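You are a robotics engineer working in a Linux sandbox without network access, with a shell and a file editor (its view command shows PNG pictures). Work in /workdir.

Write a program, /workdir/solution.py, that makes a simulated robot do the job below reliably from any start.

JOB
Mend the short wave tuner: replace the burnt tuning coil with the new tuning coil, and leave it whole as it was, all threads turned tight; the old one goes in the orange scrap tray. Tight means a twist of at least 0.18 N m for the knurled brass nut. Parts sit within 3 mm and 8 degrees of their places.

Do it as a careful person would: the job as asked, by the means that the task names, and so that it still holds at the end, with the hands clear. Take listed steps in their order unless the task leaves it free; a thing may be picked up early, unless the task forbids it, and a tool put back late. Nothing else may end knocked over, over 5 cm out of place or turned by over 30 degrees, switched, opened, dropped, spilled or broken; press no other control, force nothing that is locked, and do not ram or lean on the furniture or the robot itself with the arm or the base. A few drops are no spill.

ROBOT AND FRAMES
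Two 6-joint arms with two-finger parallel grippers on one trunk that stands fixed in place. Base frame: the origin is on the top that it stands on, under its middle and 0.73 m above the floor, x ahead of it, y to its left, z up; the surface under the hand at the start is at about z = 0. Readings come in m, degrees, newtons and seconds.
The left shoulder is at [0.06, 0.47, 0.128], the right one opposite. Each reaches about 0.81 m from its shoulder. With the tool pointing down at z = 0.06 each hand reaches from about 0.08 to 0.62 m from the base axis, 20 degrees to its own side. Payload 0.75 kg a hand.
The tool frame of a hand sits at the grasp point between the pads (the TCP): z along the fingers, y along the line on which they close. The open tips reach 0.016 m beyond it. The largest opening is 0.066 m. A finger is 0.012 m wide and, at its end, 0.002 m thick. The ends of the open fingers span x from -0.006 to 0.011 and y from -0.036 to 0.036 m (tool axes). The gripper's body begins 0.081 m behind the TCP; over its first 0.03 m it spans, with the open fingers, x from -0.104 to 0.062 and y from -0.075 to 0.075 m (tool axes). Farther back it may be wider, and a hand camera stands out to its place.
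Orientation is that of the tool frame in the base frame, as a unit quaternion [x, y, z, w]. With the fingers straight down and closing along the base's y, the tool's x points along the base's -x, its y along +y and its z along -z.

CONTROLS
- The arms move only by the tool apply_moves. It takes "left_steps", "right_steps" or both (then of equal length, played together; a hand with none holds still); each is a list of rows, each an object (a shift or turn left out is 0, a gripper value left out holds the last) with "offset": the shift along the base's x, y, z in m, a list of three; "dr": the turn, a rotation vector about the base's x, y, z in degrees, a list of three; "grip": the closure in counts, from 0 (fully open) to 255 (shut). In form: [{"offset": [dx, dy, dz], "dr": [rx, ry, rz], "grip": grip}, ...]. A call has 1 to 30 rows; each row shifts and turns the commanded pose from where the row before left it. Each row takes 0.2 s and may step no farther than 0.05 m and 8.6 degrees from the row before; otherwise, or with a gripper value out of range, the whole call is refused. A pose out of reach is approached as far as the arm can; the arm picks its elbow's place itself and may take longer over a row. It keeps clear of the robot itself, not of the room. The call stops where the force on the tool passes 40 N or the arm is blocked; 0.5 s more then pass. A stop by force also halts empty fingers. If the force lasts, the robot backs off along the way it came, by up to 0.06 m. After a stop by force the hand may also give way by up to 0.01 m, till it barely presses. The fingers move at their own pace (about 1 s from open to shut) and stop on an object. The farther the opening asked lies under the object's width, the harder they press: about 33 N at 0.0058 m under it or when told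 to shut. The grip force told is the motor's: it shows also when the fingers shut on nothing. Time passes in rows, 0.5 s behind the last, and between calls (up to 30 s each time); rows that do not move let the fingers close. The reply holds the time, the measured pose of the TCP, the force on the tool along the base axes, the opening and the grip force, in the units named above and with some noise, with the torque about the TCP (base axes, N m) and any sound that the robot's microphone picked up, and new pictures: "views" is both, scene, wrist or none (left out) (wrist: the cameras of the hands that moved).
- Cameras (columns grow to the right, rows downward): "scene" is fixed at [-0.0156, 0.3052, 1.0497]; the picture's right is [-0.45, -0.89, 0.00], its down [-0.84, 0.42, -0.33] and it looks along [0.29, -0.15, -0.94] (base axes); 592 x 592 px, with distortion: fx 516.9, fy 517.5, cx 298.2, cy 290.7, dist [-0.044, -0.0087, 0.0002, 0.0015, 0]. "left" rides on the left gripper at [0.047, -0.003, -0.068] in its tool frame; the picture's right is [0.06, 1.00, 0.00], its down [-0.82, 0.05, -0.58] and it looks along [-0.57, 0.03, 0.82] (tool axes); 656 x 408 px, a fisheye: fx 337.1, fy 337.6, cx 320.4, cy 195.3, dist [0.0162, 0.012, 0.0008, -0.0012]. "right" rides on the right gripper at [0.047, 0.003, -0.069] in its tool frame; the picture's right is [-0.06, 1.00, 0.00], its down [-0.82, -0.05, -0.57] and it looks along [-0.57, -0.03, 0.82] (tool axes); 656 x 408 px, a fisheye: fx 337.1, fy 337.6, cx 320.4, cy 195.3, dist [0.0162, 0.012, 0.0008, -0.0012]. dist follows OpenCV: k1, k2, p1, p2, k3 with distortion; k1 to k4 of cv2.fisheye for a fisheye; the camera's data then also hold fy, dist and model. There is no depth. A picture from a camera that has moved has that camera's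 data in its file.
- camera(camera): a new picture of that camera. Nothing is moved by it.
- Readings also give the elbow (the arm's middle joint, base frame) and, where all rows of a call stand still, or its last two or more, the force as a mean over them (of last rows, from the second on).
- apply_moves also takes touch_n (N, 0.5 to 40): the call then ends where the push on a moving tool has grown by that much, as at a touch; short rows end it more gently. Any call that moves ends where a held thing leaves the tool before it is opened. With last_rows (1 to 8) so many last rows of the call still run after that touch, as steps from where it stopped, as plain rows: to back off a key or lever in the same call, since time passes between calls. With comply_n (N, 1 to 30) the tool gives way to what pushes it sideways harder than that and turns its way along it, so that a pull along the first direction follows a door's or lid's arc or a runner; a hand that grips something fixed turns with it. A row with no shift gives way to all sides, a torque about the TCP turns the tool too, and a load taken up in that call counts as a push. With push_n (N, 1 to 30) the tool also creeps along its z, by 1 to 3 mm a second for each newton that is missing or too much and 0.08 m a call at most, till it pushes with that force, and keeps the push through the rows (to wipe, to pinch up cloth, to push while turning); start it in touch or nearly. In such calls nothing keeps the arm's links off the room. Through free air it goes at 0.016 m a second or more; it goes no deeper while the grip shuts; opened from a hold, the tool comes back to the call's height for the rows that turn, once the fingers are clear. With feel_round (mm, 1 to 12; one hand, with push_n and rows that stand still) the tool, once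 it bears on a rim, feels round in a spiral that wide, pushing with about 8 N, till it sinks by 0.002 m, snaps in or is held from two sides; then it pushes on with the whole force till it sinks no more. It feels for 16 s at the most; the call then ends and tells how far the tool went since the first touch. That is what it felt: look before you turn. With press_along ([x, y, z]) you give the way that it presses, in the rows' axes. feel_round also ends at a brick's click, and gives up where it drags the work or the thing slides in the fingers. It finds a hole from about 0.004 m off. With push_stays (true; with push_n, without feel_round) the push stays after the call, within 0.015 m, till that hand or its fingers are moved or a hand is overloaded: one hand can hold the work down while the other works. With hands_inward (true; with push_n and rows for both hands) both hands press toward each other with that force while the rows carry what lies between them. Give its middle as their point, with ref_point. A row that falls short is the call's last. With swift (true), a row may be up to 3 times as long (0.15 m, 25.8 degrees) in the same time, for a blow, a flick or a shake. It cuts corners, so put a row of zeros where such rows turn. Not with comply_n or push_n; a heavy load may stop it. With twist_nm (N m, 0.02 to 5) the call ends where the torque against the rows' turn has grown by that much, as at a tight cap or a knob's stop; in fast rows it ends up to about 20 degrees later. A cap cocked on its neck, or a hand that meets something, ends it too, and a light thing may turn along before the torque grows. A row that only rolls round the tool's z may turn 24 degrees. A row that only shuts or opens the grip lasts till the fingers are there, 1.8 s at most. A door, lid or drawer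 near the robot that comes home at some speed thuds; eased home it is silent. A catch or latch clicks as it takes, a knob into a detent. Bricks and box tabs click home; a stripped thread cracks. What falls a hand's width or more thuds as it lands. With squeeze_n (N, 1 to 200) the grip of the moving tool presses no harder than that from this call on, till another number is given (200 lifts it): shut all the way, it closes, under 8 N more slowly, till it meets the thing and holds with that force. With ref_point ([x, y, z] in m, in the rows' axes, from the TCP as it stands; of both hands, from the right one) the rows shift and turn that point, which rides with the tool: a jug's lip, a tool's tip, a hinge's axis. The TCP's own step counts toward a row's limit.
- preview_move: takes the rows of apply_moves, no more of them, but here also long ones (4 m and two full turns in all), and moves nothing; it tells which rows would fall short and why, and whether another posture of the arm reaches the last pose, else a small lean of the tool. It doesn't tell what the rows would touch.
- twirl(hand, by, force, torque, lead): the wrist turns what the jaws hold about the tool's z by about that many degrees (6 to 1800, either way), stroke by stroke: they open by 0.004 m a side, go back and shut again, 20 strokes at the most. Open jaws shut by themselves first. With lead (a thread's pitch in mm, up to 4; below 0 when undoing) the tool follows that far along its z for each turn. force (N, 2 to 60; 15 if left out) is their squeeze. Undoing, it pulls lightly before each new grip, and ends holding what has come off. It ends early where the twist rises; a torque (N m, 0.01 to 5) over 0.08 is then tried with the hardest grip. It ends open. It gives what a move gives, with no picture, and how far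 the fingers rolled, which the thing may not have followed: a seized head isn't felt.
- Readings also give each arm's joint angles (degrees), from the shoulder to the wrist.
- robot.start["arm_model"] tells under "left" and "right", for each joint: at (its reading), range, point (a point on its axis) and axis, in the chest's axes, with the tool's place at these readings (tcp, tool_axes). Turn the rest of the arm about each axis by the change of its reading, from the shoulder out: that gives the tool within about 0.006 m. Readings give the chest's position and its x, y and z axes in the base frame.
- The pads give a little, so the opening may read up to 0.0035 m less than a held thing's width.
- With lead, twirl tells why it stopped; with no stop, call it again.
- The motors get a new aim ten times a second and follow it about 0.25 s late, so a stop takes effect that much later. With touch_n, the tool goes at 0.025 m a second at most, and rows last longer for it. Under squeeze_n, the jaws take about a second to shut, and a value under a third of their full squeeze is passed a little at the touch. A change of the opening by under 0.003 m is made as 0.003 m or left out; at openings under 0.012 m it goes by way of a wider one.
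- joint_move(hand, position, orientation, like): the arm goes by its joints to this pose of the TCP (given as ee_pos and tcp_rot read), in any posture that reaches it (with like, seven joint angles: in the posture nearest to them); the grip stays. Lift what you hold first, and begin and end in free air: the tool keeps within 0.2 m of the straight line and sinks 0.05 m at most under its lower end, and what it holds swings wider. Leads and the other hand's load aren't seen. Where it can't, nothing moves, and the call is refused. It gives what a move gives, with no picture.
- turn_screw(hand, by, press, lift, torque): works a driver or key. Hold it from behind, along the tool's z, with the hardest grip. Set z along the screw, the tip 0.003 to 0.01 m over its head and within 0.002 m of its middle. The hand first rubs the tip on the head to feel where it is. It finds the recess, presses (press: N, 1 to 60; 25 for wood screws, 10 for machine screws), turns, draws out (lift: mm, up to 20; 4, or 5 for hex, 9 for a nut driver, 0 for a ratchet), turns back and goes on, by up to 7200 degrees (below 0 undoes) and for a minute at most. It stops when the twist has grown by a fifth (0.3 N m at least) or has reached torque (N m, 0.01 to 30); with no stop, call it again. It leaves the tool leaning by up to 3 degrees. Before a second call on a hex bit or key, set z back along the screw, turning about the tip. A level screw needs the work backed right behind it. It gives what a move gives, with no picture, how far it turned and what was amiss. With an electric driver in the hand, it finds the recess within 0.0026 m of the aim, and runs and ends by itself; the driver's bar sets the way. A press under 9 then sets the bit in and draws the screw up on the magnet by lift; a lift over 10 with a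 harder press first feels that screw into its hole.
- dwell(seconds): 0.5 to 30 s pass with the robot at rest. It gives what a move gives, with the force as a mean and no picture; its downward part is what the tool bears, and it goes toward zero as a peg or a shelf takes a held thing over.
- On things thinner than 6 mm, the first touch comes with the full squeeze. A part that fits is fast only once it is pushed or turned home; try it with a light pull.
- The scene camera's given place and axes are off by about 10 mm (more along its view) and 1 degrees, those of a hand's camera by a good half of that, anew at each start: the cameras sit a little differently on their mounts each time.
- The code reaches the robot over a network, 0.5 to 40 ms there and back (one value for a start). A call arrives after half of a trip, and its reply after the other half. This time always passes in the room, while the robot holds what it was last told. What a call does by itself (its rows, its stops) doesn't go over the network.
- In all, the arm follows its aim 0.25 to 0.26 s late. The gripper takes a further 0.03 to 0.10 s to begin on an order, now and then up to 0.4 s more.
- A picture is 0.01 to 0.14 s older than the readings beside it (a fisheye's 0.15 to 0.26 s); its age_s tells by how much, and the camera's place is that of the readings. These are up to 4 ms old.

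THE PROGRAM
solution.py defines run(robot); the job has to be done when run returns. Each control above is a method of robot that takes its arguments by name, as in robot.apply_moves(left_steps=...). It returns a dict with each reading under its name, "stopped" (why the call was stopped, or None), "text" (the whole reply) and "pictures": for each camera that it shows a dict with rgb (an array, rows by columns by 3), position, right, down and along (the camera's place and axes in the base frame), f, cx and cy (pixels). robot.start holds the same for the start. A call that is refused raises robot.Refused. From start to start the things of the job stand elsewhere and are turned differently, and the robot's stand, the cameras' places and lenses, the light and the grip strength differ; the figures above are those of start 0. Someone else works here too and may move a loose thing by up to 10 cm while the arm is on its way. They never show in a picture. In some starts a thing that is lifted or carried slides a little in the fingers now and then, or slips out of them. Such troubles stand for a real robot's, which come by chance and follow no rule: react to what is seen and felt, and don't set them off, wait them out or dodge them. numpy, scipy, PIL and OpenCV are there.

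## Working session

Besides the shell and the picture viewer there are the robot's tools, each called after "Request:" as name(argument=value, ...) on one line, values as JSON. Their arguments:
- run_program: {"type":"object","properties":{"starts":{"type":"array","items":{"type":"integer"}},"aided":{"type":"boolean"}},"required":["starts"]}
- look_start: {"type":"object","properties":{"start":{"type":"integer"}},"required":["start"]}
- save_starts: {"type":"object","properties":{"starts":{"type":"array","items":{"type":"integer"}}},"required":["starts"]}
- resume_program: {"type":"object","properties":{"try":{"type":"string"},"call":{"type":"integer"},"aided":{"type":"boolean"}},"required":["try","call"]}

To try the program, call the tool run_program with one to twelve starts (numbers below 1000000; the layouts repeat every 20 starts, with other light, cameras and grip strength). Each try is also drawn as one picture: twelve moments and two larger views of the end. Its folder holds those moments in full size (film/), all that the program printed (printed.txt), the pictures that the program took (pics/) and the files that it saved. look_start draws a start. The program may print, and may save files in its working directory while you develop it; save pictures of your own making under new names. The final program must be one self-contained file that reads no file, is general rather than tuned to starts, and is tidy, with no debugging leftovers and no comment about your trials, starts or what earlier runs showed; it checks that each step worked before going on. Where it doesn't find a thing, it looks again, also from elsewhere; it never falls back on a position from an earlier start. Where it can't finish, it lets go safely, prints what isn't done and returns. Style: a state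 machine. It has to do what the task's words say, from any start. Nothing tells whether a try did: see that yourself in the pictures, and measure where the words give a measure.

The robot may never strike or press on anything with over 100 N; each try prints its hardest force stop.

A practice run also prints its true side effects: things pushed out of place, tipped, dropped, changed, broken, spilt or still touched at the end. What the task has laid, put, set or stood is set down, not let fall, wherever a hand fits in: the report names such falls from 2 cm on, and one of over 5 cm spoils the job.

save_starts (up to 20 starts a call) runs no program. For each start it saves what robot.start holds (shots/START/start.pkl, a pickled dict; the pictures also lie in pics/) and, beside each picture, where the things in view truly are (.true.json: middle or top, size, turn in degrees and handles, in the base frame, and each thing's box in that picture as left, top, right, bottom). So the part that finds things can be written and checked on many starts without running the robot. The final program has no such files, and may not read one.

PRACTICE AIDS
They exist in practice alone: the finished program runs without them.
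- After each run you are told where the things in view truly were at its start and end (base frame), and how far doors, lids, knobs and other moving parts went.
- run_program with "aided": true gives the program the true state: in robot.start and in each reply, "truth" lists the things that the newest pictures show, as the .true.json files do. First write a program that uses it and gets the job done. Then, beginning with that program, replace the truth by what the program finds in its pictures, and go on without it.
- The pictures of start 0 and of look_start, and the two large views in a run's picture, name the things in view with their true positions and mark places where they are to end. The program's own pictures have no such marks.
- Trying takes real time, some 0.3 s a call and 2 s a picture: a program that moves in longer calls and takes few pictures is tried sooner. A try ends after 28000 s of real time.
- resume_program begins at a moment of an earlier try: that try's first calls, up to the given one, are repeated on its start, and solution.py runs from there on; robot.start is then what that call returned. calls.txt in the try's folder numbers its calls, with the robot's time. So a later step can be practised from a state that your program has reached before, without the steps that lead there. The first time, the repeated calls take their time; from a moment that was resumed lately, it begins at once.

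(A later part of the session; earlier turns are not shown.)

Request:
resume_program(try="047_start1029", call=371)

```text
start 1029: the program ran to its end; ended at 546 s after 0 calls; force stops 0; side effects: tuner can is still touched; picture: runs/048_start1029/film.png
truly, at the start (base frame, m): screening can middle [0.345, -0.04, 0.092], turned -90.0 degrees; new tuning coil middle [0.389, 0.214, 0.026], turned 176.0 degrees; knurled brass nut middle [0.345, -0.04, 0.134], turned -90.0 degrees; orange scrap tray top [0.345, -0.28, 0.014], turned -90.0 degrees; tuner case middle [0.345, 0.0, 0.076], turned -90.0 degrees; tuner repair board middle [0.365, 0.0, 0.01], turned -90.0 degrees; orange scrap tray middle [0.345, -0.28, 0.025], turned -90.0 degrees; blue antistatic t-shirt middle [0.635, -0.118, 0.049], its own corners (two of the hem, then the upper outer ends) [[0.543, -0.126, 0.01], [0.645, -0.098, 0.007], [0.554, -0.246, 0.017], [0.567, -0.058, 0.006]], the middle of its top edge [0.743, -0.149, 0.01], 12% lying open; washing basket middle [0.643, -0.14, 0.06], turned -90.0 degrees; tuner leaflet middle [0.645, 0.228, 0.133], turned -90.0 degrees
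truly, at the end (base frame, m): screening can middle [0.386, -0.046, 0.207], turned -90.0 degrees; new tuning coil middle [0.345, -0.041, 0.088], turned 89.0 degrees; burnt tuning coil middle [0.337, -0.282, 0.03], turned 0.0 degrees; orange scrap tray top [0.345, -0.281, 0.014], turned -90.0 degrees; tuner case middle [0.345, -0.001, 0.076], turned -90.0 degrees; tuner repair board middle [0.365, -0.001, 0.01], turned -90.0 degrees; black measuring lead middle [0.461, 0.472, 0.002]; red measuring lead middle [0.461, 0.525, 0.002]; blue antistatic t-shirt middle [0.635, -0.118, 0.049], its own corners (two of the hem, then the upper outer ends) [[0.543, -0.126, 0.01], [0.645, -0.098, 0.007], [0.554, -0.246, 0.017], [0.567, -0.058, 0.006]], the middle of its top edge [0.743, -0.149, 0.01], 12% lying open; orange scrap tray middle [0.345, -0.281, 0.025], turned -90.0 degrees; washing basket middle [0.643, -0.14, 0.06], turned -90.0 degrees; black test plug middle [0.592, 0.486, 0.007], turned -90.0 degrees; red test plug middle [0.592, 0.511, 0.007], turned -90.0 degrees; red test plug middle [0.592, 0.539, 0.007], turned -90.0 degrees; tuner leaflet middle [0.645, 0.228, 0.133], turned -90.0 degrees
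None
time_s: 545.5
left_ee_pos: [0.2774, 0.4047, 0.1996]
left_tcp_rot: [0.159, 0.987, 0.029, -0.009]
left_wrist_force: [0.6, -0.3, -1.1]
left_ft_torque: [0.0, 0.04, 0.03]
left_gripper_width: 0.0476
left_grasp_force: 0.1
left_joint angles: [19.4, -23.7, 0.0, 119.0, -3.1, 86.4, 1.2]
left_elbow: [-0.0019, 0.492, 0.4271]
right_ee_pos: [0.3877, -0.0534, 0.2171]
right_tcp_rot: [-0.384, 0.923, -0.024, 0.007]
right_wrist_force: [0.8, 0.3, 0.1]
right_ft_torque: [-0.02, 0.0, 0.01]
right_gripper_width: 0.0524
right_grasp_force: 12.0
right_joint angles: [52.8, 48.9, 0.0, 14.1, -3.0, 117.7, 6.2]
right_elbow: [0.2201, -0.2589, 0.2798]
right hand out of reach, approached as far as the arm can: row 17 (row 17: the arm is stretched; short by 0.003 m and 0.0 degrees)
right joints allow a turn about the tool's z of: [160.0, -180.0]
chest position: [-0.0001, -0.0001, 0.128]
chest axes: [[1.0, 0.0, 0.0], [0.0, 1.0, 0.0], [0.0, 0.0, 1.0]]
```

```bash
cd /workdir; cp /tmp/solution_047.py solution.py; md5sum solution.py
```

```text
afce37735b0376502b5ff2b71d7fcbf9  solution.py
```

```bash
cd /workdir && md5sum solution.py /tmp/solution_047.py && wc -l solution.py && ls
```

```text
afce37735b0376502b5ff2b71d7fcbf9  solution.py
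afce37735b0376502b5ff2b71d7fcbf9  /tmp/solution_047.py
2326 solution.py
dev
pics
runs
shots
solution.py
start0
```

Request:
run_program(starts=[1030,1031,1032,1033,1034,1035,1036,1037,1038,1039], aided=false)

```text
start 1030: the program ran to its end; ended at 1037 s after 893 calls; force stops 0; side effects: none; picture: runs/049_start1030/film.png
truly, at the start (base frame, m): screening can middle [0.345, -0.04, 0.092], turned -90.0 degrees; new tuning coil middle [0.294, 0.243, 0.026], turned 176.0 degrees; knurled brass nut middle [0.345, -0.04, 0.134], turned -90.0 degrees; orange scrap tray top [0.345, -0.28, 0.014], turned -90.0 degrees; tuner case middle [0.345, 0.0, 0.076], turned -90.0 degrees; tuner repair board middle [0.365, 0.0, 0.01], turned -90.0 degrees; orange scrap tray middle [0.345, -0.28, 0.025], turned -90.0 degrees; tuner leaflet middle [0.645, 0.228, 0.133], turned -90.0 degrees; blue antistatic t-shirt middle [0.635, -0.118, 0.049], its own corners (two of the hem, then the upper outer ends) [[0.543, -0.126, 0.01], [0.645, -0.098, 0.007], [0.554, -0.246, 0.017], [0.567, -0.058, 0.006]], the middle of its top edge [0.743, -0.149, 0.01], 12% lying open
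truly, at the end (base frame, m): screening can middle [0.345, -0.042, 0.092], turned -90.0 degrees; new tuning coil middle [0.345, -0.042, 0.088], turned 90.0 degrees; knurled brass nut middle [0.345, -0.042, 0.134], turned -80.0 degrees; burnt tuning coil middle [0.351, -0.284, 0.03], turned 0.0 degrees; orange scrap tray top [0.345, -0.281, 0.014], turned -90.0 degrees; orange scrap tray middle [0.345, -0.281, 0.025], turned -90.0 degrees; yellow measuring lead middle [0.462, -0.472, 0.002]; black measuring lead middle [0.461, 0.472, 0.002]; red measuring lead middle [0.461, 0.525, 0.002]; blue measuring lead middle [0.461, -0.525, 0.002]; yellow test plug middle [0.592, -0.458, 0.007], turned -90.0 degrees; yellow test plug middle [0.592, -0.486, 0.007], turned -90.0 degrees; black test plug middle [0.592, 0.458, 0.007], turned -90.0 degrees; black test plug middle [0.592, 0.486, 0.007], turned -90.0 degrees; blue test plug middle [0.592, -0.511, 0.007], turned -90.0 degrees; red test plug middle [0.592, 0.511, 0.007], turned -90.0 degrees
Trouble in putting the new coil on the rod: the fingers do not get round the new coil
After 6.1 turns the nut took 0.30 N m, and 0.32 in a new grip.
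The tuner is mended.

start 1031: the program ran to its end; ended at 960 s after 843 calls; force stops 0; side effects: none; picture: runs/049_start1031/film.png
truly, at the start (base frame, m): screening can middle [0.345, -0.04, 0.092], turned -90.0 degrees; new tuning coil middle [0.384, 0.281, 0.026], turned 176.0 degrees; knurled brass nut middle [0.345, -0.04, 0.134], turned -90.0 degrees; orange scrap tray top [0.345, -0.28, 0.014], turned -90.0 degrees; tuner case middle [0.345, 0.0, 0.076], turned -90.0 degrees; orange scrap tray middle [0.345, -0.28, 0.025], turned -90.0 degrees; tuner repair board middle [0.365, 0.0, 0.01], turned -90.0 degrees; tuner leaflet middle [0.645, 0.228, 0.133], turned -90.0 degrees; blue antistatic t-shirt middle [0.635, -0.118, 0.049], its own corners (two of the hem, then the upper outer ends) [[0.543, -0.126, 0.01], [0.645, -0.098, 0.007], [0.554, -0.246, 0.017], [0.567, -0.058, 0.006]], the middle of its top edge [0.743, -0.149, 0.01], 12% lying open; washing basket middle [0.643, -0.14, 0.06], turned -90.0 degrees; yellow measuring lead middle [0.462, -0.472, 0.002]
truly, at the end (base frame, m): screening can middle [0.343, -0.042, 0.092], turned -101.0 degrees; new tuning coil middle [0.343, -0.041, 0.088], turned 90.0 degrees; knurled brass nut middle [0.343, -0.041, 0.134], turned -160.0 degrees; burnt tuning coil middle [0.338, -0.285, 0.03], turned -1.0 degrees; orange scrap tray top [0.345, -0.281, 0.014], turned -90.0 degrees; orange scrap tray middle [0.345, -0.281, 0.025], turned -90.0 degrees; yellow measuring lead middle [0.462, -0.472, 0.002]; black measuring lead middle [0.461, 0.472, 0.002]; blue measuring lead middle [0.461, -0.525, 0.002]; red measuring lead middle [0.461, 0.525, 0.002]; yellow test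 plug middle [0.592, -0.458, 0.007], turned -90.0 degrees; yellow test plug middle [0.592, -0.486, 0.007], turned -90.0 degrees; black test plug middle [0.592, 0.458, 0.007], turned -90.0 degrees; black test plug middle [0.592, 0.486, 0.007], turned -90.0 degrees; blue test plug middle [0.592, -0.511, 0.007], turned -90.0 degrees; red test plug middle [0.592, 0.511, 0.007], turned -90.0 degrees
After 6.1 turns the nut took 0.30 N m, and 0.29 in a new grip.
The tuner is mended.

start 1032: the program ran to its end; ended at 989 s after 843 calls; force stops 0; side effects: none; picture: runs/049_start1032/film.png
truly, at the start (base frame, m): screening can middle [0.345, 0.01, 0.092], turned -90.0 degrees; new tuning coil middle [0.38, 0.281, 0.026], turned -2.0 degrees; knurled brass nut middle [0.345, 0.01, 0.134], turned -90.0 degrees; orange scrap tray top [0.345, -0.23, 0.014], turned -90.0 degrees; orange scrap tray middle [0.345, -0.23, 0.025], turned -90.0 degrees; tuner case middle [0.345, 0.05, 0.076], turned -90.0 degrees; tuner repair board middle [0.365, 0.05, 0.01], turned -90.0 degrees; blue antistatic t-shirt middle [0.635, -0.067, 0.049], its own corners (two of the hem, then the upper outer ends) [[0.543, -0.076, 0.01], [0.645, -0.048, 0.007], [0.554, -0.196, 0.017], [0.567, -0.008, 0.006]], the middle of its top edge [0.743, -0.099, 0.01], 12% lying open; washing basket middle [0.643, -0.09, 0.06], turned -90.0 degrees; yellow measuring lead middle [0.462, -0.422, 0.002]
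truly, at the end (base frame, m): screening can middle [0.343, 0.01, 0.092], turned -89.0 degrees; knurled brass nut middle [0.343, 0.01, 0.134], turned -89.0 degrees; burnt tuning coil middle [0.341, -0.23, 0.03], turned 0.0 degrees; orange scrap tray top [0.345, -0.23, 0.014], turned -90.0 degrees; orange scrap tray middle [0.345, -0.23, 0.025], turned -90.0 degrees; yellow measuring lead middle [0.462, -0.422, 0.002]; blue measuring lead middle [0.461, -0.475, 0.002]; black measuring lead middle [0.461, 0.522, 0.002]; red measuring lead middle [0.461, 0.575, 0.002]; yellow test plug middle [0.592, -0.408, 0.007], turned -90.0 degrees; yellow test plug middle [0.592, -0.436, 0.007], turned -90.0 degrees; blue test plug middle [0.592, -0.461, 0.007], turned -90.0 degrees; blue test plug middle [0.592, -0.489, 0.007], turned -90.0 degrees; black test plug middle [0.592, 0.508, 0.007], turned -90.0 degrees; tuner case middle [0.344, 0.05, 0.076], turned -91.0 degrees; tuner leaflet middle [0.645, 0.278, 0.133], turned -90.0 degrees
After 6.1 turns the nut took 0.28 N m, and 0.29 in a new grip.
The tuner is mended.

start 1033: the program ran to its end; ended at 970 s after 858 calls; force stops 0; side effects: none; picture: runs/049_start1033/film.png
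truly, at the start (base frame, m): screening can middle [0.345, -0.04, 0.092], turned -90.0 degrees; new tuning coil middle [0.363, 0.301, 0.026], turned -174.0 degrees; knurled brass nut middle [0.345, -0.04, 0.134], turned -90.0 degrees; orange scrap tray top [0.345, -0.28, 0.014], turned -90.0 degrees; tuner case middle [0.345, 0.0, 0.076], turned -90.0 degrees; orange scrap tray middle [0.345, -0.28, 0.025], turned -90.0 degrees; tuner repair board middle [0.365, 0.0, 0.01], turned -90.0 degrees; tuner leaflet middle [0.645, 0.228, 0.133], turned -90.0 degrees; blue antistatic t-shirt middle [0.635, -0.118, 0.049], its own corners (two of the hem, then the upper outer ends) [[0.543, -0.126, 0.01], [0.645, -0.098, 0.007], [0.554, -0.246, 0.017], [0.567, -0.058, 0.006]], the middle of its top edge [0.743, -0.149, 0.01], 12% lying open; washing basket middle [0.643, -0.14, 0.06], turned -90.0 degrees; yellow measuring lead middle [0.462, -0.472, 0.002]; black measuring lead middle [0.461, 0.472, 0.002]
truly, at the end (base frame, m): screening can middle [0.34, -0.043, 0.092], turned -91.0 degrees; new tuning coil middle [0.341, -0.043, 0.088], turned 88.0 degrees; knurled brass nut middle [0.341, -0.043, 0.134], turned -64.0 degrees; burnt tuning coil middle [0.347, -0.282, 0.03], turned 179.0 degrees; orange scrap tray top [0.345, -0.28, 0.014], turned -90.0 degrees; orange scrap tray middle [0.345, -0.28, 0.025], turned -90.0 degrees; yellow measuring lead middle [0.462, -0.472, 0.002]; black measuring lead middle [0.461, 0.472, 0.002]; blue measuring lead middle [0.461, -0.525, 0.002]; red measuring lead middle [0.461, 0.525, 0.002]; yellow test plug middle [0.592, -0.458, 0.007], turned -90.0 degrees; black test plug middle [0.592, 0.458, 0.007], turned -90.0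 degrees; yellow test plug middle [0.592, -0.486, 0.007], turned -90.0 degrees; black test plug middle [0.592, 0.486, 0.007], turned -90.0 degrees; blue test plug middle [0.592, -0.511, 0.007], turned -90.0 degrees; red test plug middle [0.592, 0.511, 0.007], turned -90.0 degrees
After 6.1 turns the nut took 0.28 N m, and 0.32 in a new grip.
The tuner is mended.

start 1034: the program ran to its end; ended at 550 s after 337 calls; force stops 0; side effects: none; picture: runs/049_start1034/film.png
truly, at the start (base frame, m): screening can middle [0.345, 0.06, 0.092], turned -90.0 degrees; new tuning coil middle [0.279, 0.228, 0.026], turned -174.0 degrees; knurled brass nut middle [0.345, 0.06, 0.134], turned -90.0 degrees; orange scrap tray top [0.345, -0.18, 0.014], turned -90.0 degrees; tuner case middle [0.345, 0.1, 0.076], turned -90.0 degrees; tuner repair board middle [0.365, 0.1, 0.01], turned -90.0 degrees; orange scrap tray middle [0.345, -0.18, 0.025], turned -90.0 degrees; tuner leaflet middle [0.645, 0.328, 0.133], turned -90.0 degrees; blue antistatic t-shirt middle [0.635, -0.018, 0.049], its own corners (two of the hem, then the upper outer ends) [[0.543, -0.026, 0.01], [0.645, 0.002, 0.007], [0.554, -0.146, 0.017], [0.567, 0.042, 0.006]], the middle of its top edge [0.743, -0.049, 0.01], 12% lying open; washing basket middle [0.643, -0.04, 0.06], turned -90.0 degrees
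truly, at the end (base frame, m): screening can middle [0.345, 0.06, 0.092], turned -90.0 degrees; new tuning coil middle [0.279, 0.228, 0.026], turned -174.0 degrees; knurled brass nut middle [0.345, 0.06, 0.134], turned -90.0 degrees; orange scrap tray top [0.345, -0.18, 0.014], turned -90.0 degrees; blue measuring lead middle [0.461, -0.425, 0.002]; yellow measuring lead middle [0.462, -0.372, 0.002]; orange scrap tray middle [0.345, -0.18, 0.025], turned -90.0 degrees; black measuring lead middle [0.461, 0.572, 0.002]; tuner case middle [0.345, 0.1, 0.076], turned -90.0 degrees; red measuring lead middle [0.461, 0.625, 0.002]; yellow test plug middle [0.592, -0.386, 0.007], turned -90.0 degrees; blue test plug middle [0.592, -0.411, 0.007], turned -90.0 degrees; tuner repair board middle [0.365, 0.1, 0.01], turned -90.0 degrees; yellow test plug middle [0.592, -0.358, 0.007], turned -90.0 degrees; blue test plug middle [0.592, -0.439, 0.007], turned -90.0 degrees; tuner leaflet middle [0.645, 0.328, 0.133], turned -90.0 degrees
Trouble in finding the tuner, the tray and the new coil: the tuner is not where it was
Trouble in finding the tuner, the tray and the new coil: the tuner is not where it was
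Trouble in finding the tuner, the tray and the new coil: the tuner is not where it was
Trouble in finding the tuner, the tray and the new coil: the tuner is not where it was
Trouble in finding the tuner, the tray and the new coil: the tuner is not where it was
Trouble in finding the tuner, the tray and the new coil: the tuner is not where it was
Trouble in finding the tuner, the tray and the new coil: the tuner is not where it was
Trouble in finding the tuner, the tray and the new coil: the tuner is not where it was
Trouble in finding the tuner, the tray and the new coil: the tuner is not where it was
Trouble in finding the tuner, the tray and the new coil: the tuner is not where it was
Trouble in finding the tuner, the tray and the new coil: the tuner is not where it was
Trouble in finding the tuner, the tray and the new coil: the tuner is not where it was
Trouble in finding the tuner, the tray and the new coil: the tuner is not where it was
Trouble in finding the tuner, the tray and the new coil: the tuner is not where it was
Trouble in finding the tuner, the tray and the new coil: the tuner is not where it was
Trouble in finding the tuner, the tray and the new coil: the tuner is not where it was
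Trouble in finding the tuner, the tray and the new coil: the tuner is not where it was
Trouble in finding the tuner, the tray and the new coil: the tuner is not where it was
Trouble in finding the tuner, the tray and the new coil: the tuner is not where it was
Trouble in finding the tuner, the tray and the new coil: the tuner is not where it was
Trouble in finding the tuner, the tray and the new coil: the tuner is not where it was
Not done: finding the tuner, the tray and the new coil, and the steps after it.

start 1035: the program ran to its end; ended at 1003 s after 848 calls; force stops 0; side effects: none; picture: runs/049_start1035/film.png
truly, at the start (base frame, m): screening can middle [0.345, -0.09, 0.092], turned -90.0 degrees; new tuning coil middle [0.329, 0.136, 0.026], turned -114.0 degrees; knurled brass nut middle [0.345, -0.09, 0.134], turned -90.0 degrees; orange scrap tray top [0.345, -0.33, 0.014], turned -90.0 degrees; tuner case middle [0.345, -0.05, 0.076], turned -90.0 degrees; orange scrap tray middle [0.345, -0.33, 0.025], turned -90.0 degrees; tuner repair board middle [0.365, -0.05, 0.01], turned -90.0 degrees; blue antistatic t-shirt middle [0.635, -0.168, 0.049], its own corners (two of the hem, then the upper outer ends) [[0.543, -0.176, 0.01], [0.645, -0.148, 0.007], [0.554, -0.296, 0.017], [0.567, -0.108, 0.006]], the middle of its top edge [0.743, -0.199, 0.01], 12% lying open; washing basket middle [0.643, -0.19, 0.06], turned -90.0 degrees; tuner leaflet middle [0.645, 0.178, 0.133], turned -90.0 degrees
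truly, at the end (base frame, m): screening can middle [0.345, -0.091, 0.092], turned -90.0 degrees; new tuning coil middle [0.345, -0.091, 0.088], turned 90.0 degrees; knurled brass nut middle [0.345, -0.091, 0.134], turned -90.0 degrees; burnt tuning coil middle [0.346, -0.334, 0.03], turned 1.0 degrees; orange scrap tray top [0.345, -0.331, 0.014], turned -90.0 degrees; orange scrap tray middle [0.345, -0.331, 0.025], turned -90.0 degrees; black measuring lead middle [0.461, 0.422, 0.002]; red measuring lead middle [0.461, 0.475, 0.002]; yellow measuring lead middle [0.462, -0.522, 0.002]; blue measuring lead middle [0.461, -0.575, 0.002]; black test plug middle [0.592, 0.436, 0.007], turned -90.0 degrees; red test plug middle [0.592, 0.461, 0.007], turned -90.0 degrees; red test plug middle [0.592, 0.489, 0.007], turned -90.0 degrees; yellow test plug middle [0.592, -0.508, 0.007], turned -90.0 degrees; tuner case middle [0.345, -0.051, 0.076], turned -90.0 degrees; yellow test plug middle [0.592, -0.536, 0.007], turned -90.0 degrees
Trouble in putting the new coil on the rod: the new coil has left the fingers
Trouble in putting the nut on the rod: the nut has left the fingers
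Trouble in putting the nut on the rod: the nut has left the fingers
After 6.0 turns the nut took 0.28 N m, and 0.34 in a new grip.
The tuner is mended.

start 1036: the program ran to its end; ended at 962 s after 824 calls; force stops 0; side effects: none; picture: runs/049_start1036/film.png
truly, at the start (base frame, m): screening can middle [0.345, 0.06, 0.092], turned -90.0 degrees; new tuning coil middle [0.382, 0.266, 0.026], turned 176.0 degrees; knurled brass nut middle [0.345, 0.06, 0.134], turned -90.0 degrees; orange scrap tray top [0.345, -0.18, 0.014], turned -90.0 degrees; tuner case middle [0.345, 0.1, 0.076], turned -90.0 degrees; orange scrap tray middle [0.345, -0.18, 0.025], turned -90.0 degrees; tuner repair board middle [0.365, 0.1, 0.01], turned -90.0 degrees; tuner leaflet middle [0.645, 0.328, 0.133], turned -90.0 degrees; blue antistatic t-shirt middle [0.635, -0.018, 0.049], its own corners (two of the hem, then the upper outer ends) [[0.543, -0.026, 0.01], [0.645, 0.002, 0.007], [0.554, -0.146, 0.017], [0.567, 0.042, 0.006]], the middle of its top edge [0.743, -0.049, 0.01], 12% lying open; black measuring lead middle [0.461, 0.572, 0.002]; washing basket middle [0.643, -0.04, 0.06], turned -90.0 degrees
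truly, at the end (base frame, m): screening can middle [0.344, 0.06, 0.092], turned -89.0 degrees; knurled brass nut middle [0.345, 0.06, 0.134], turned -125.0 degrees; burnt tuning coil middle [0.345, -0.181, 0.03], turned -1.0 degrees; orange scrap tray top [0.345, -0.18, 0.014], turned -90.0 degrees; blue measuring lead middle [0.461, -0.425, 0.002]; yellow measuring lead middle [0.462, -0.372, 0.002]; orange scrap tray middle [0.345, -0.18, 0.025], turned -90.0 degrees; black measuring lead middle [0.461, 0.572, 0.002]; tuner case middle [0.345, 0.1, 0.076], turned -90.0 degrees; red measuring lead middle [0.461, 0.625, 0.002]; blue test plug middle [0.592, -0.411, 0.007], turned -90.0 degrees; yellow test plug middle [0.592, -0.386, 0.007], turned -90.0 degrees; blue test plug middle [0.592, -0.439, 0.007], turned -90.0 degrees; yellow test plug middle [0.592, -0.358, 0.007], turned -90.0 degrees; tuner repair board middle [0.365, 0.1, 0.01], turned -90.0 degrees; tuner leaflet middle [0.645, 0.328, 0.133], turned -90.0 degrees
After 6.1 turns the nut took 0.34 N m, and 0.36 in a new grip.
The tuner is mended.

start 1037: the program ran to its end; ended at 1079 s after 924 calls; force stops 0; side effects: none; picture: runs/049_start1037/film.png
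truly, at the start (base frame, m): screening can middle [0.345, -0.09, 0.092], turned -90.0 degrees; new tuning coil middle [0.292, 0.147, 0.026], turned 180.0 degrees; knurled brass nut middle [0.345, -0.09, 0.134], turned -90.0 degrees; orange scrap tray top [0.345, -0.33, 0.014], turned -90.0 degrees; orange scrap tray middle [0.345, -0.33, 0.025], turned -90.0 degrees; red measuring lead middle [0.461, 0.475, 0.002]; black measuring lead middle [0.461, 0.422, 0.002]; tuner case middle [0.345, -0.05, 0.076], turned -90.0 degrees; red test plug middle [0.592, 0.461, 0.007], turned -90.0 degrees; red test plug middle [0.592, 0.489, 0.007], turned -90.0 degrees; black test plug middle [0.592, 0.436, 0.007], turned -90.0 degrees; black test plug middle [0.592, 0.408, 0.007], turned -90.0 degrees; tuner repair board middle [0.365, -0.05, 0.01], turned -90.0 degrees; reel of enamelled wire middle [0.697, 0.52, 0.031], turned -90.0 degrees; blue antistatic t-shirt middle [0.635, -0.168, 0.049], its own corners (two of the hem, then the upper outer ends) [[0.543, -0.176, 0.01], [0.645, -0.148, 0.007], [0.554, -0.296, 0.017], [0.567, -0.108, 0.006]], the middle of its top edge [0.743, -0.199, 0.01], 12% lying open; yellow measuring lead middle [0.462, -0.522, 0.002]
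truly, at the end (base frame, m): screening can middle [0.34, -0.096, 0.092], turned -93.0 degrees; new tuning coil middle [0.341, -0.096, 0.088], turned 88.0 degrees; knurled brass nut middle [0.341, -0.096, 0.134], turned -78.0 degrees; burnt tuning coil middle [0.345, -0.332, 0.03], turned 180.0 degrees; orange scrap tray top [0.344, -0.331, 0.014], turned -90.0 degrees; orange scrap tray middle [0.344, -0.331, 0.025], turned -90.0 degrees; black measuring lead middle [0.461, 0.422, 0.002]; red measuring lead middle [0.461, 0.475, 0.002]; yellow measuring lead middle [0.462, -0.522, 0.002]; blue measuring lead middle [0.461, -0.575, 0.002]; black test plug middle [0.592, 0.408, 0.007], turned -90.0 degrees; black test plug middle [0.592, 0.436, 0.007], turned -90.0 degrees; red test plug middle [0.592, 0.461, 0.007], turned -90.0 degrees; yellow test plug middle [0.592, -0.508, 0.007], turned -90.0 degrees; red test plug middle [0.592, 0.489, 0.007], turned -90.0 degrees; yellow test plug middle [0.592, -0.536, 0.007], turned -90.0 degrees
Trouble in putting the burnt coil in the scrap tray: the right hand cannot put the burnt coil down as it holds it
Trouble in putting the burnt coil in the scrap tray: the burnt coil has left the fingers
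After 6.1 turns the nut took 0.32 N m, and 0.29 in a new grip.
The tuner is mended.

start 1038: the program ran to its end; ended at 943 s after 822 calls; force stops 0; side effects: none; picture: runs/049_start1038/film.png
truly, at the start (base frame, m): screening can middle [0.345, 0.06, 0.092], turned -90.0 degrees; new tuning coil middle [0.273, 0.231, 0.026], turned -174.0 degrees; knurled brass nut middle [0.345, 0.06, 0.134], turned -90.0 degrees; orange scrap tray top [0.345, -0.18, 0.014], turned -90.0 degrees; tuner case middle [0.345, 0.1, 0.076], turned -90.0 degrees; orange scrap tray middle [0.345, -0.18, 0.025], turned -90.0 degrees; tuner repair board middle [0.365, 0.1, 0.01], turned -90.0 degrees; blue antistatic t-shirt middle [0.635, -0.018, 0.049], its own corners (two of the hem, then the upper outer ends) [[0.543, -0.026, 0.01], [0.645, 0.002, 0.007], [0.554, -0.146, 0.017], [0.567, 0.042, 0.006]], the middle of its top edge [0.743, -0.049, 0.01], 12% lying open; washing basket middle [0.643, -0.04, 0.06], turned -90.0 degrees; yellow measuring lead middle [0.462, -0.372, 0.002]; tuner leaflet middle [0.645, 0.328, 0.133], turned -90.0 degrees; blue measuring lead middle [0.461, -0.425, 0.002]; yellow test plug middle [0.592, -0.358, 0.007], turned -90.0 degrees
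truly, at the end (base frame, m): screening can middle [0.343, 0.06, 0.092], turned -91.0 degrees; knurled brass nut middle [0.344, 0.06, 0.134], turned -97.0 degrees; burnt tuning coil middle [0.341, -0.181, 0.03], turned 179.0 degrees; orange scrap tray top [0.345, -0.18, 0.014], turned -90.0 degrees; blue measuring lead middle [0.461, -0.425, 0.002]; yellow measuring lead middle [0.462, -0.372, 0.002]; orange scrap tray middle [0.345, -0.18, 0.025], turned -90.0 degrees; black measuring lead middle [0.461, 0.572, 0.002]; tuner case middle [0.344, 0.1, 0.076], turned -90.0 degrees; red measuring lead middle [0.461, 0.625, 0.002]; tuner repair board middle [0.365, 0.1, 0.01], turned -90.0 degrees; blue test plug middle [0.592, -0.411, 0.007], turned -90.0 degrees; yellow test plug middle [0.592, -0.386, 0.007], turned -90.0 degrees; blue test plug middle [0.592, -0.439, 0.007], turned -90.0 degrees; yellow test plug middle [0.592, -0.358, 0.007], turned -90.0 degrees; tuner leaflet middle [0.645, 0.328, 0.133], turned -90.0 degrees
After 6.2 turns the nut took 0.31 N m, and 0.35 in a new grip.
The tuner is mended.

start 1039: the program ran to its end; ended at 927 s after 785 calls; force stops 0; side effects: none; picture: runs/049_start1039/film.png
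truly, at the start (base frame, m): screening can middle [0.345, -0.09, 0.092], turned -90.0 degrees; new tuning coil middle [0.364, 0.26, 0.026], turned 175.0 degrees; knurled brass nut middle [0.345, -0.09, 0.134], turned -90.0 degrees; orange scrap tray top [0.345, -0.33, 0.014], turned -90.0 degrees; tuner case middle [0.345, -0.05, 0.076], turned -90.0 degrees; orange scrap tray middle [0.345, -0.33, 0.025], turned -90.0 degrees; tuner repair board middle [0.365, -0.05, 0.01], turned -90.0 degrees; blue antistatic t-shirt middle [0.635, -0.168, 0.049], its own corners (two of the hem, then the upper outer ends) [[0.543, -0.176, 0.01], [0.645, -0.148, 0.007], [0.554, -0.296, 0.017], [0.567, -0.108, 0.006]], the middle of its top edge [0.743, -0.199, 0.01], 12% lying open; washing basket middle [0.643, -0.19, 0.06], turned -90.0 degrees; yellow measuring lead middle [0.462, -0.522, 0.002]; tuner leaflet middle [0.645, 0.178, 0.133], turned -90.0 degrees; blue measuring lead middle [0.461, -0.575, 0.002]; yellow test plug middle [0.592, -0.508, 0.007], turned -90.0 degrees
truly, at the end (base frame, m): screening can middle [0.345, -0.09, 0.092], turned -90.0 degrees; new tuning coil middle [0.345, -0.09, 0.088], turned 90.0 degrees; knurled brass nut middle [0.345, -0.09, 0.134], turned -155.0 degrees; burnt tuning coil middle [0.345, -0.332, 0.03], turned 0.0 degrees; orange scrap tray top [0.345, -0.33, 0.014], turned -90.0 degrees; orange scrap tray middle [0.345, -0.33, 0.025], turned -90.0 degrees; black measuring lead middle [0.461, 0.422, 0.002]; red measuring lead middle [0.461, 0.475, 0.002]; yellow measuring lead middle [0.462, -0.522, 0.002]; blue measuring lead middle [0.461, -0.575, 0.002]; black test plug middle [0.592, 0.408, 0.007], turned -90.0 degrees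; black test plug middle [0.592, 0.436, 0.007], turned -90.0 degrees; red test plug middle [0.592, 0.461, 0.007], turned -90.0 degrees; red test plug middle [0.592, 0.489, 0.007], turned -90.0 degrees; yellow test plug middle [0.592, -0.508, 0.007], turned -90.0 degrees; yellow test plug middle [0.592, -0.536, 0.007], turned -90.0 degrees
After 6.2 turns the nut took 0.33 N m, and 0.39 in a new grip.
The tuner is mended.
```

```bash
cd /workdir && md5sum solution.py && ls runs/049_start1034 && ls runs/049_start1034/pics | head -60 && head -60 runs/049_start1034/calls.txt | cut -c1-220; ls dev; cat dev/build.sh
```

```text
afce37735b0376502b5ff2b71d7fcbf9  solution.py
calls.txt
film
film.png
pics
printed.txt
solution.py
000_left.json
000_left.png
000_right.json
000_right.png
000_scene.json
000_scene.png
001_left.json
001_left.png
002_right.json
002_right.png
007_left.json
007_left.png
011_left.json
011_left.png
015_left.json
015_left.png
020_right.json
020_right.png
021_left.json
021_left.png
022_right.json
022_right.png
027_left.json
027_left.png
031_left.json
031_left.png
035_left.json
035_left.png
040_right.json
040_right.png
041_left.json
041_left.png
042_right.json
042_right.png
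047_left.json
047_left.png
051_left.json
051_left.png
055_left.json
055_left.png
060_right.json
060_right.png
061_left.json
061_left.png
062_right.json
062_right.png
067_left.json
067_left.png
071_left.json
071_left.png
075_left.json
075_left.png
080_right.json
080_right.png
081_left.json
081_left.png
082_right.json
082_right.png
087_left.json
087_left.png
1 0.1 s camera
2 1.9 s camera
3 5.6 s apply_moves
4 8.4 s apply_moves
5 9.6 s dwell
6 9.6 s camera
7 12.3 s apply_moves
8 13.4 s dwell
9 13.4 s camera
10 17.5 s apply_moves
11 18.6 s dwell
12 18.7 s camera
13 22.2 s apply_moves
14 25.4 s apply_moves
15 26.5 s dwell
16 26.5 s camera
17 27.5 s camera
18 28.6 s camera
19 32.7 s apply_moves
20 35.3 s apply_moves
21 36.4 s dwell
22 36.4 s camera
23 39.0 s apply_moves
24 40.1 s dwell
25 40.1 s camera
26 44.2 s apply_moves
27 45.3 s dwell
28 45.4 s camera
29 48.8 s apply_moves
30 52.0 s apply_moves
31 53.1 s dwell
32 53.2 s camera
33 53.5 s camera
34 54.5 s camera
35 58.6 s apply_moves
36 61.1 s apply_moves
37 62.3 s dwell
38 62.3 s camera
39 64.8 s apply_moves
40 65.9 s dwell
41 66.0 s camera
42 70.0 s apply_moves
43 71.2 s dwell
44 71.2 s camera
45 74.7 s apply_moves
46 77.8 s apply_moves
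47 79.0 s dwell
48 79.0 s camera
49 79.7 s camera
50 80.8 s camera
51 84.5 s apply_moves
52 87.1 s apply_moves
53 88.2 s dwell
54 88.2 s camera
55 90.8 s apply_moves
56 91.9 s dwell
57 92.0 s camera
58 96.0 s apply_moves
59 97.2 s dwell
60 97.2 s camera
L
base0.py
base1.py
build.sh
debug.py
ed.py
fit_finger.py
fit_tuner.py
kin.py
lib.py
mont.py
old_p4.txt
p1_geometry.py
p2_arm.py
p3_vision.py
p4_things.py
p5_survey.py
p6_room.py
p7_bench.py
p8_hands.py
p9_job.py
plot.py
t_a.py
t_aim.py
t_aim2.py
t_all.py
t_b.py
t_back.py
t_calls.py
t_cap.py
t_chain.py
t_coil.py
t_dims.py
t_dims2.py
t_dims3.py
t_ends.py
t_ends2.py
t_expo.py
t_face.py
t_false.py
t_fing.py
t_fing2.py
t_flip.py
t_glare.py
t_hang.py
t_hold.py
t_inv.py
t_invplan.py
t_log.py
t_lost.py
t_map.py
t_miss.py
t_past.py
t_plan.py
t_reg.py
t_replay.py
t_rim.py
t_sag.py
t_search.py
t_seat.py
t_see.py
t_settle.py
t_show.py
t_sink.py
t_srch.py
t_stiff.py
t_survey.py
t_tau.py
t_tight.py
t_tip.py
t_tun.py
t_up.py
t_weak.py
t_yaw.py
t_zoom.py
vis0.py
x1.py
x10.py
x11.py
x12.py
x2.py
x3.py
x4.py
x5.py
x6.py
x7.py
x8.py
x9.py
x_common.py
#!/bin/bash
# usage: build.sh [extra files]; concatenates the parts into solution.py
cd /workdir
cat dev/p[0-9]*.py "$@" > solution.py
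python3 -c "import ast;ast.parse(open('solution.py').read())" && wc -l solution.py
```

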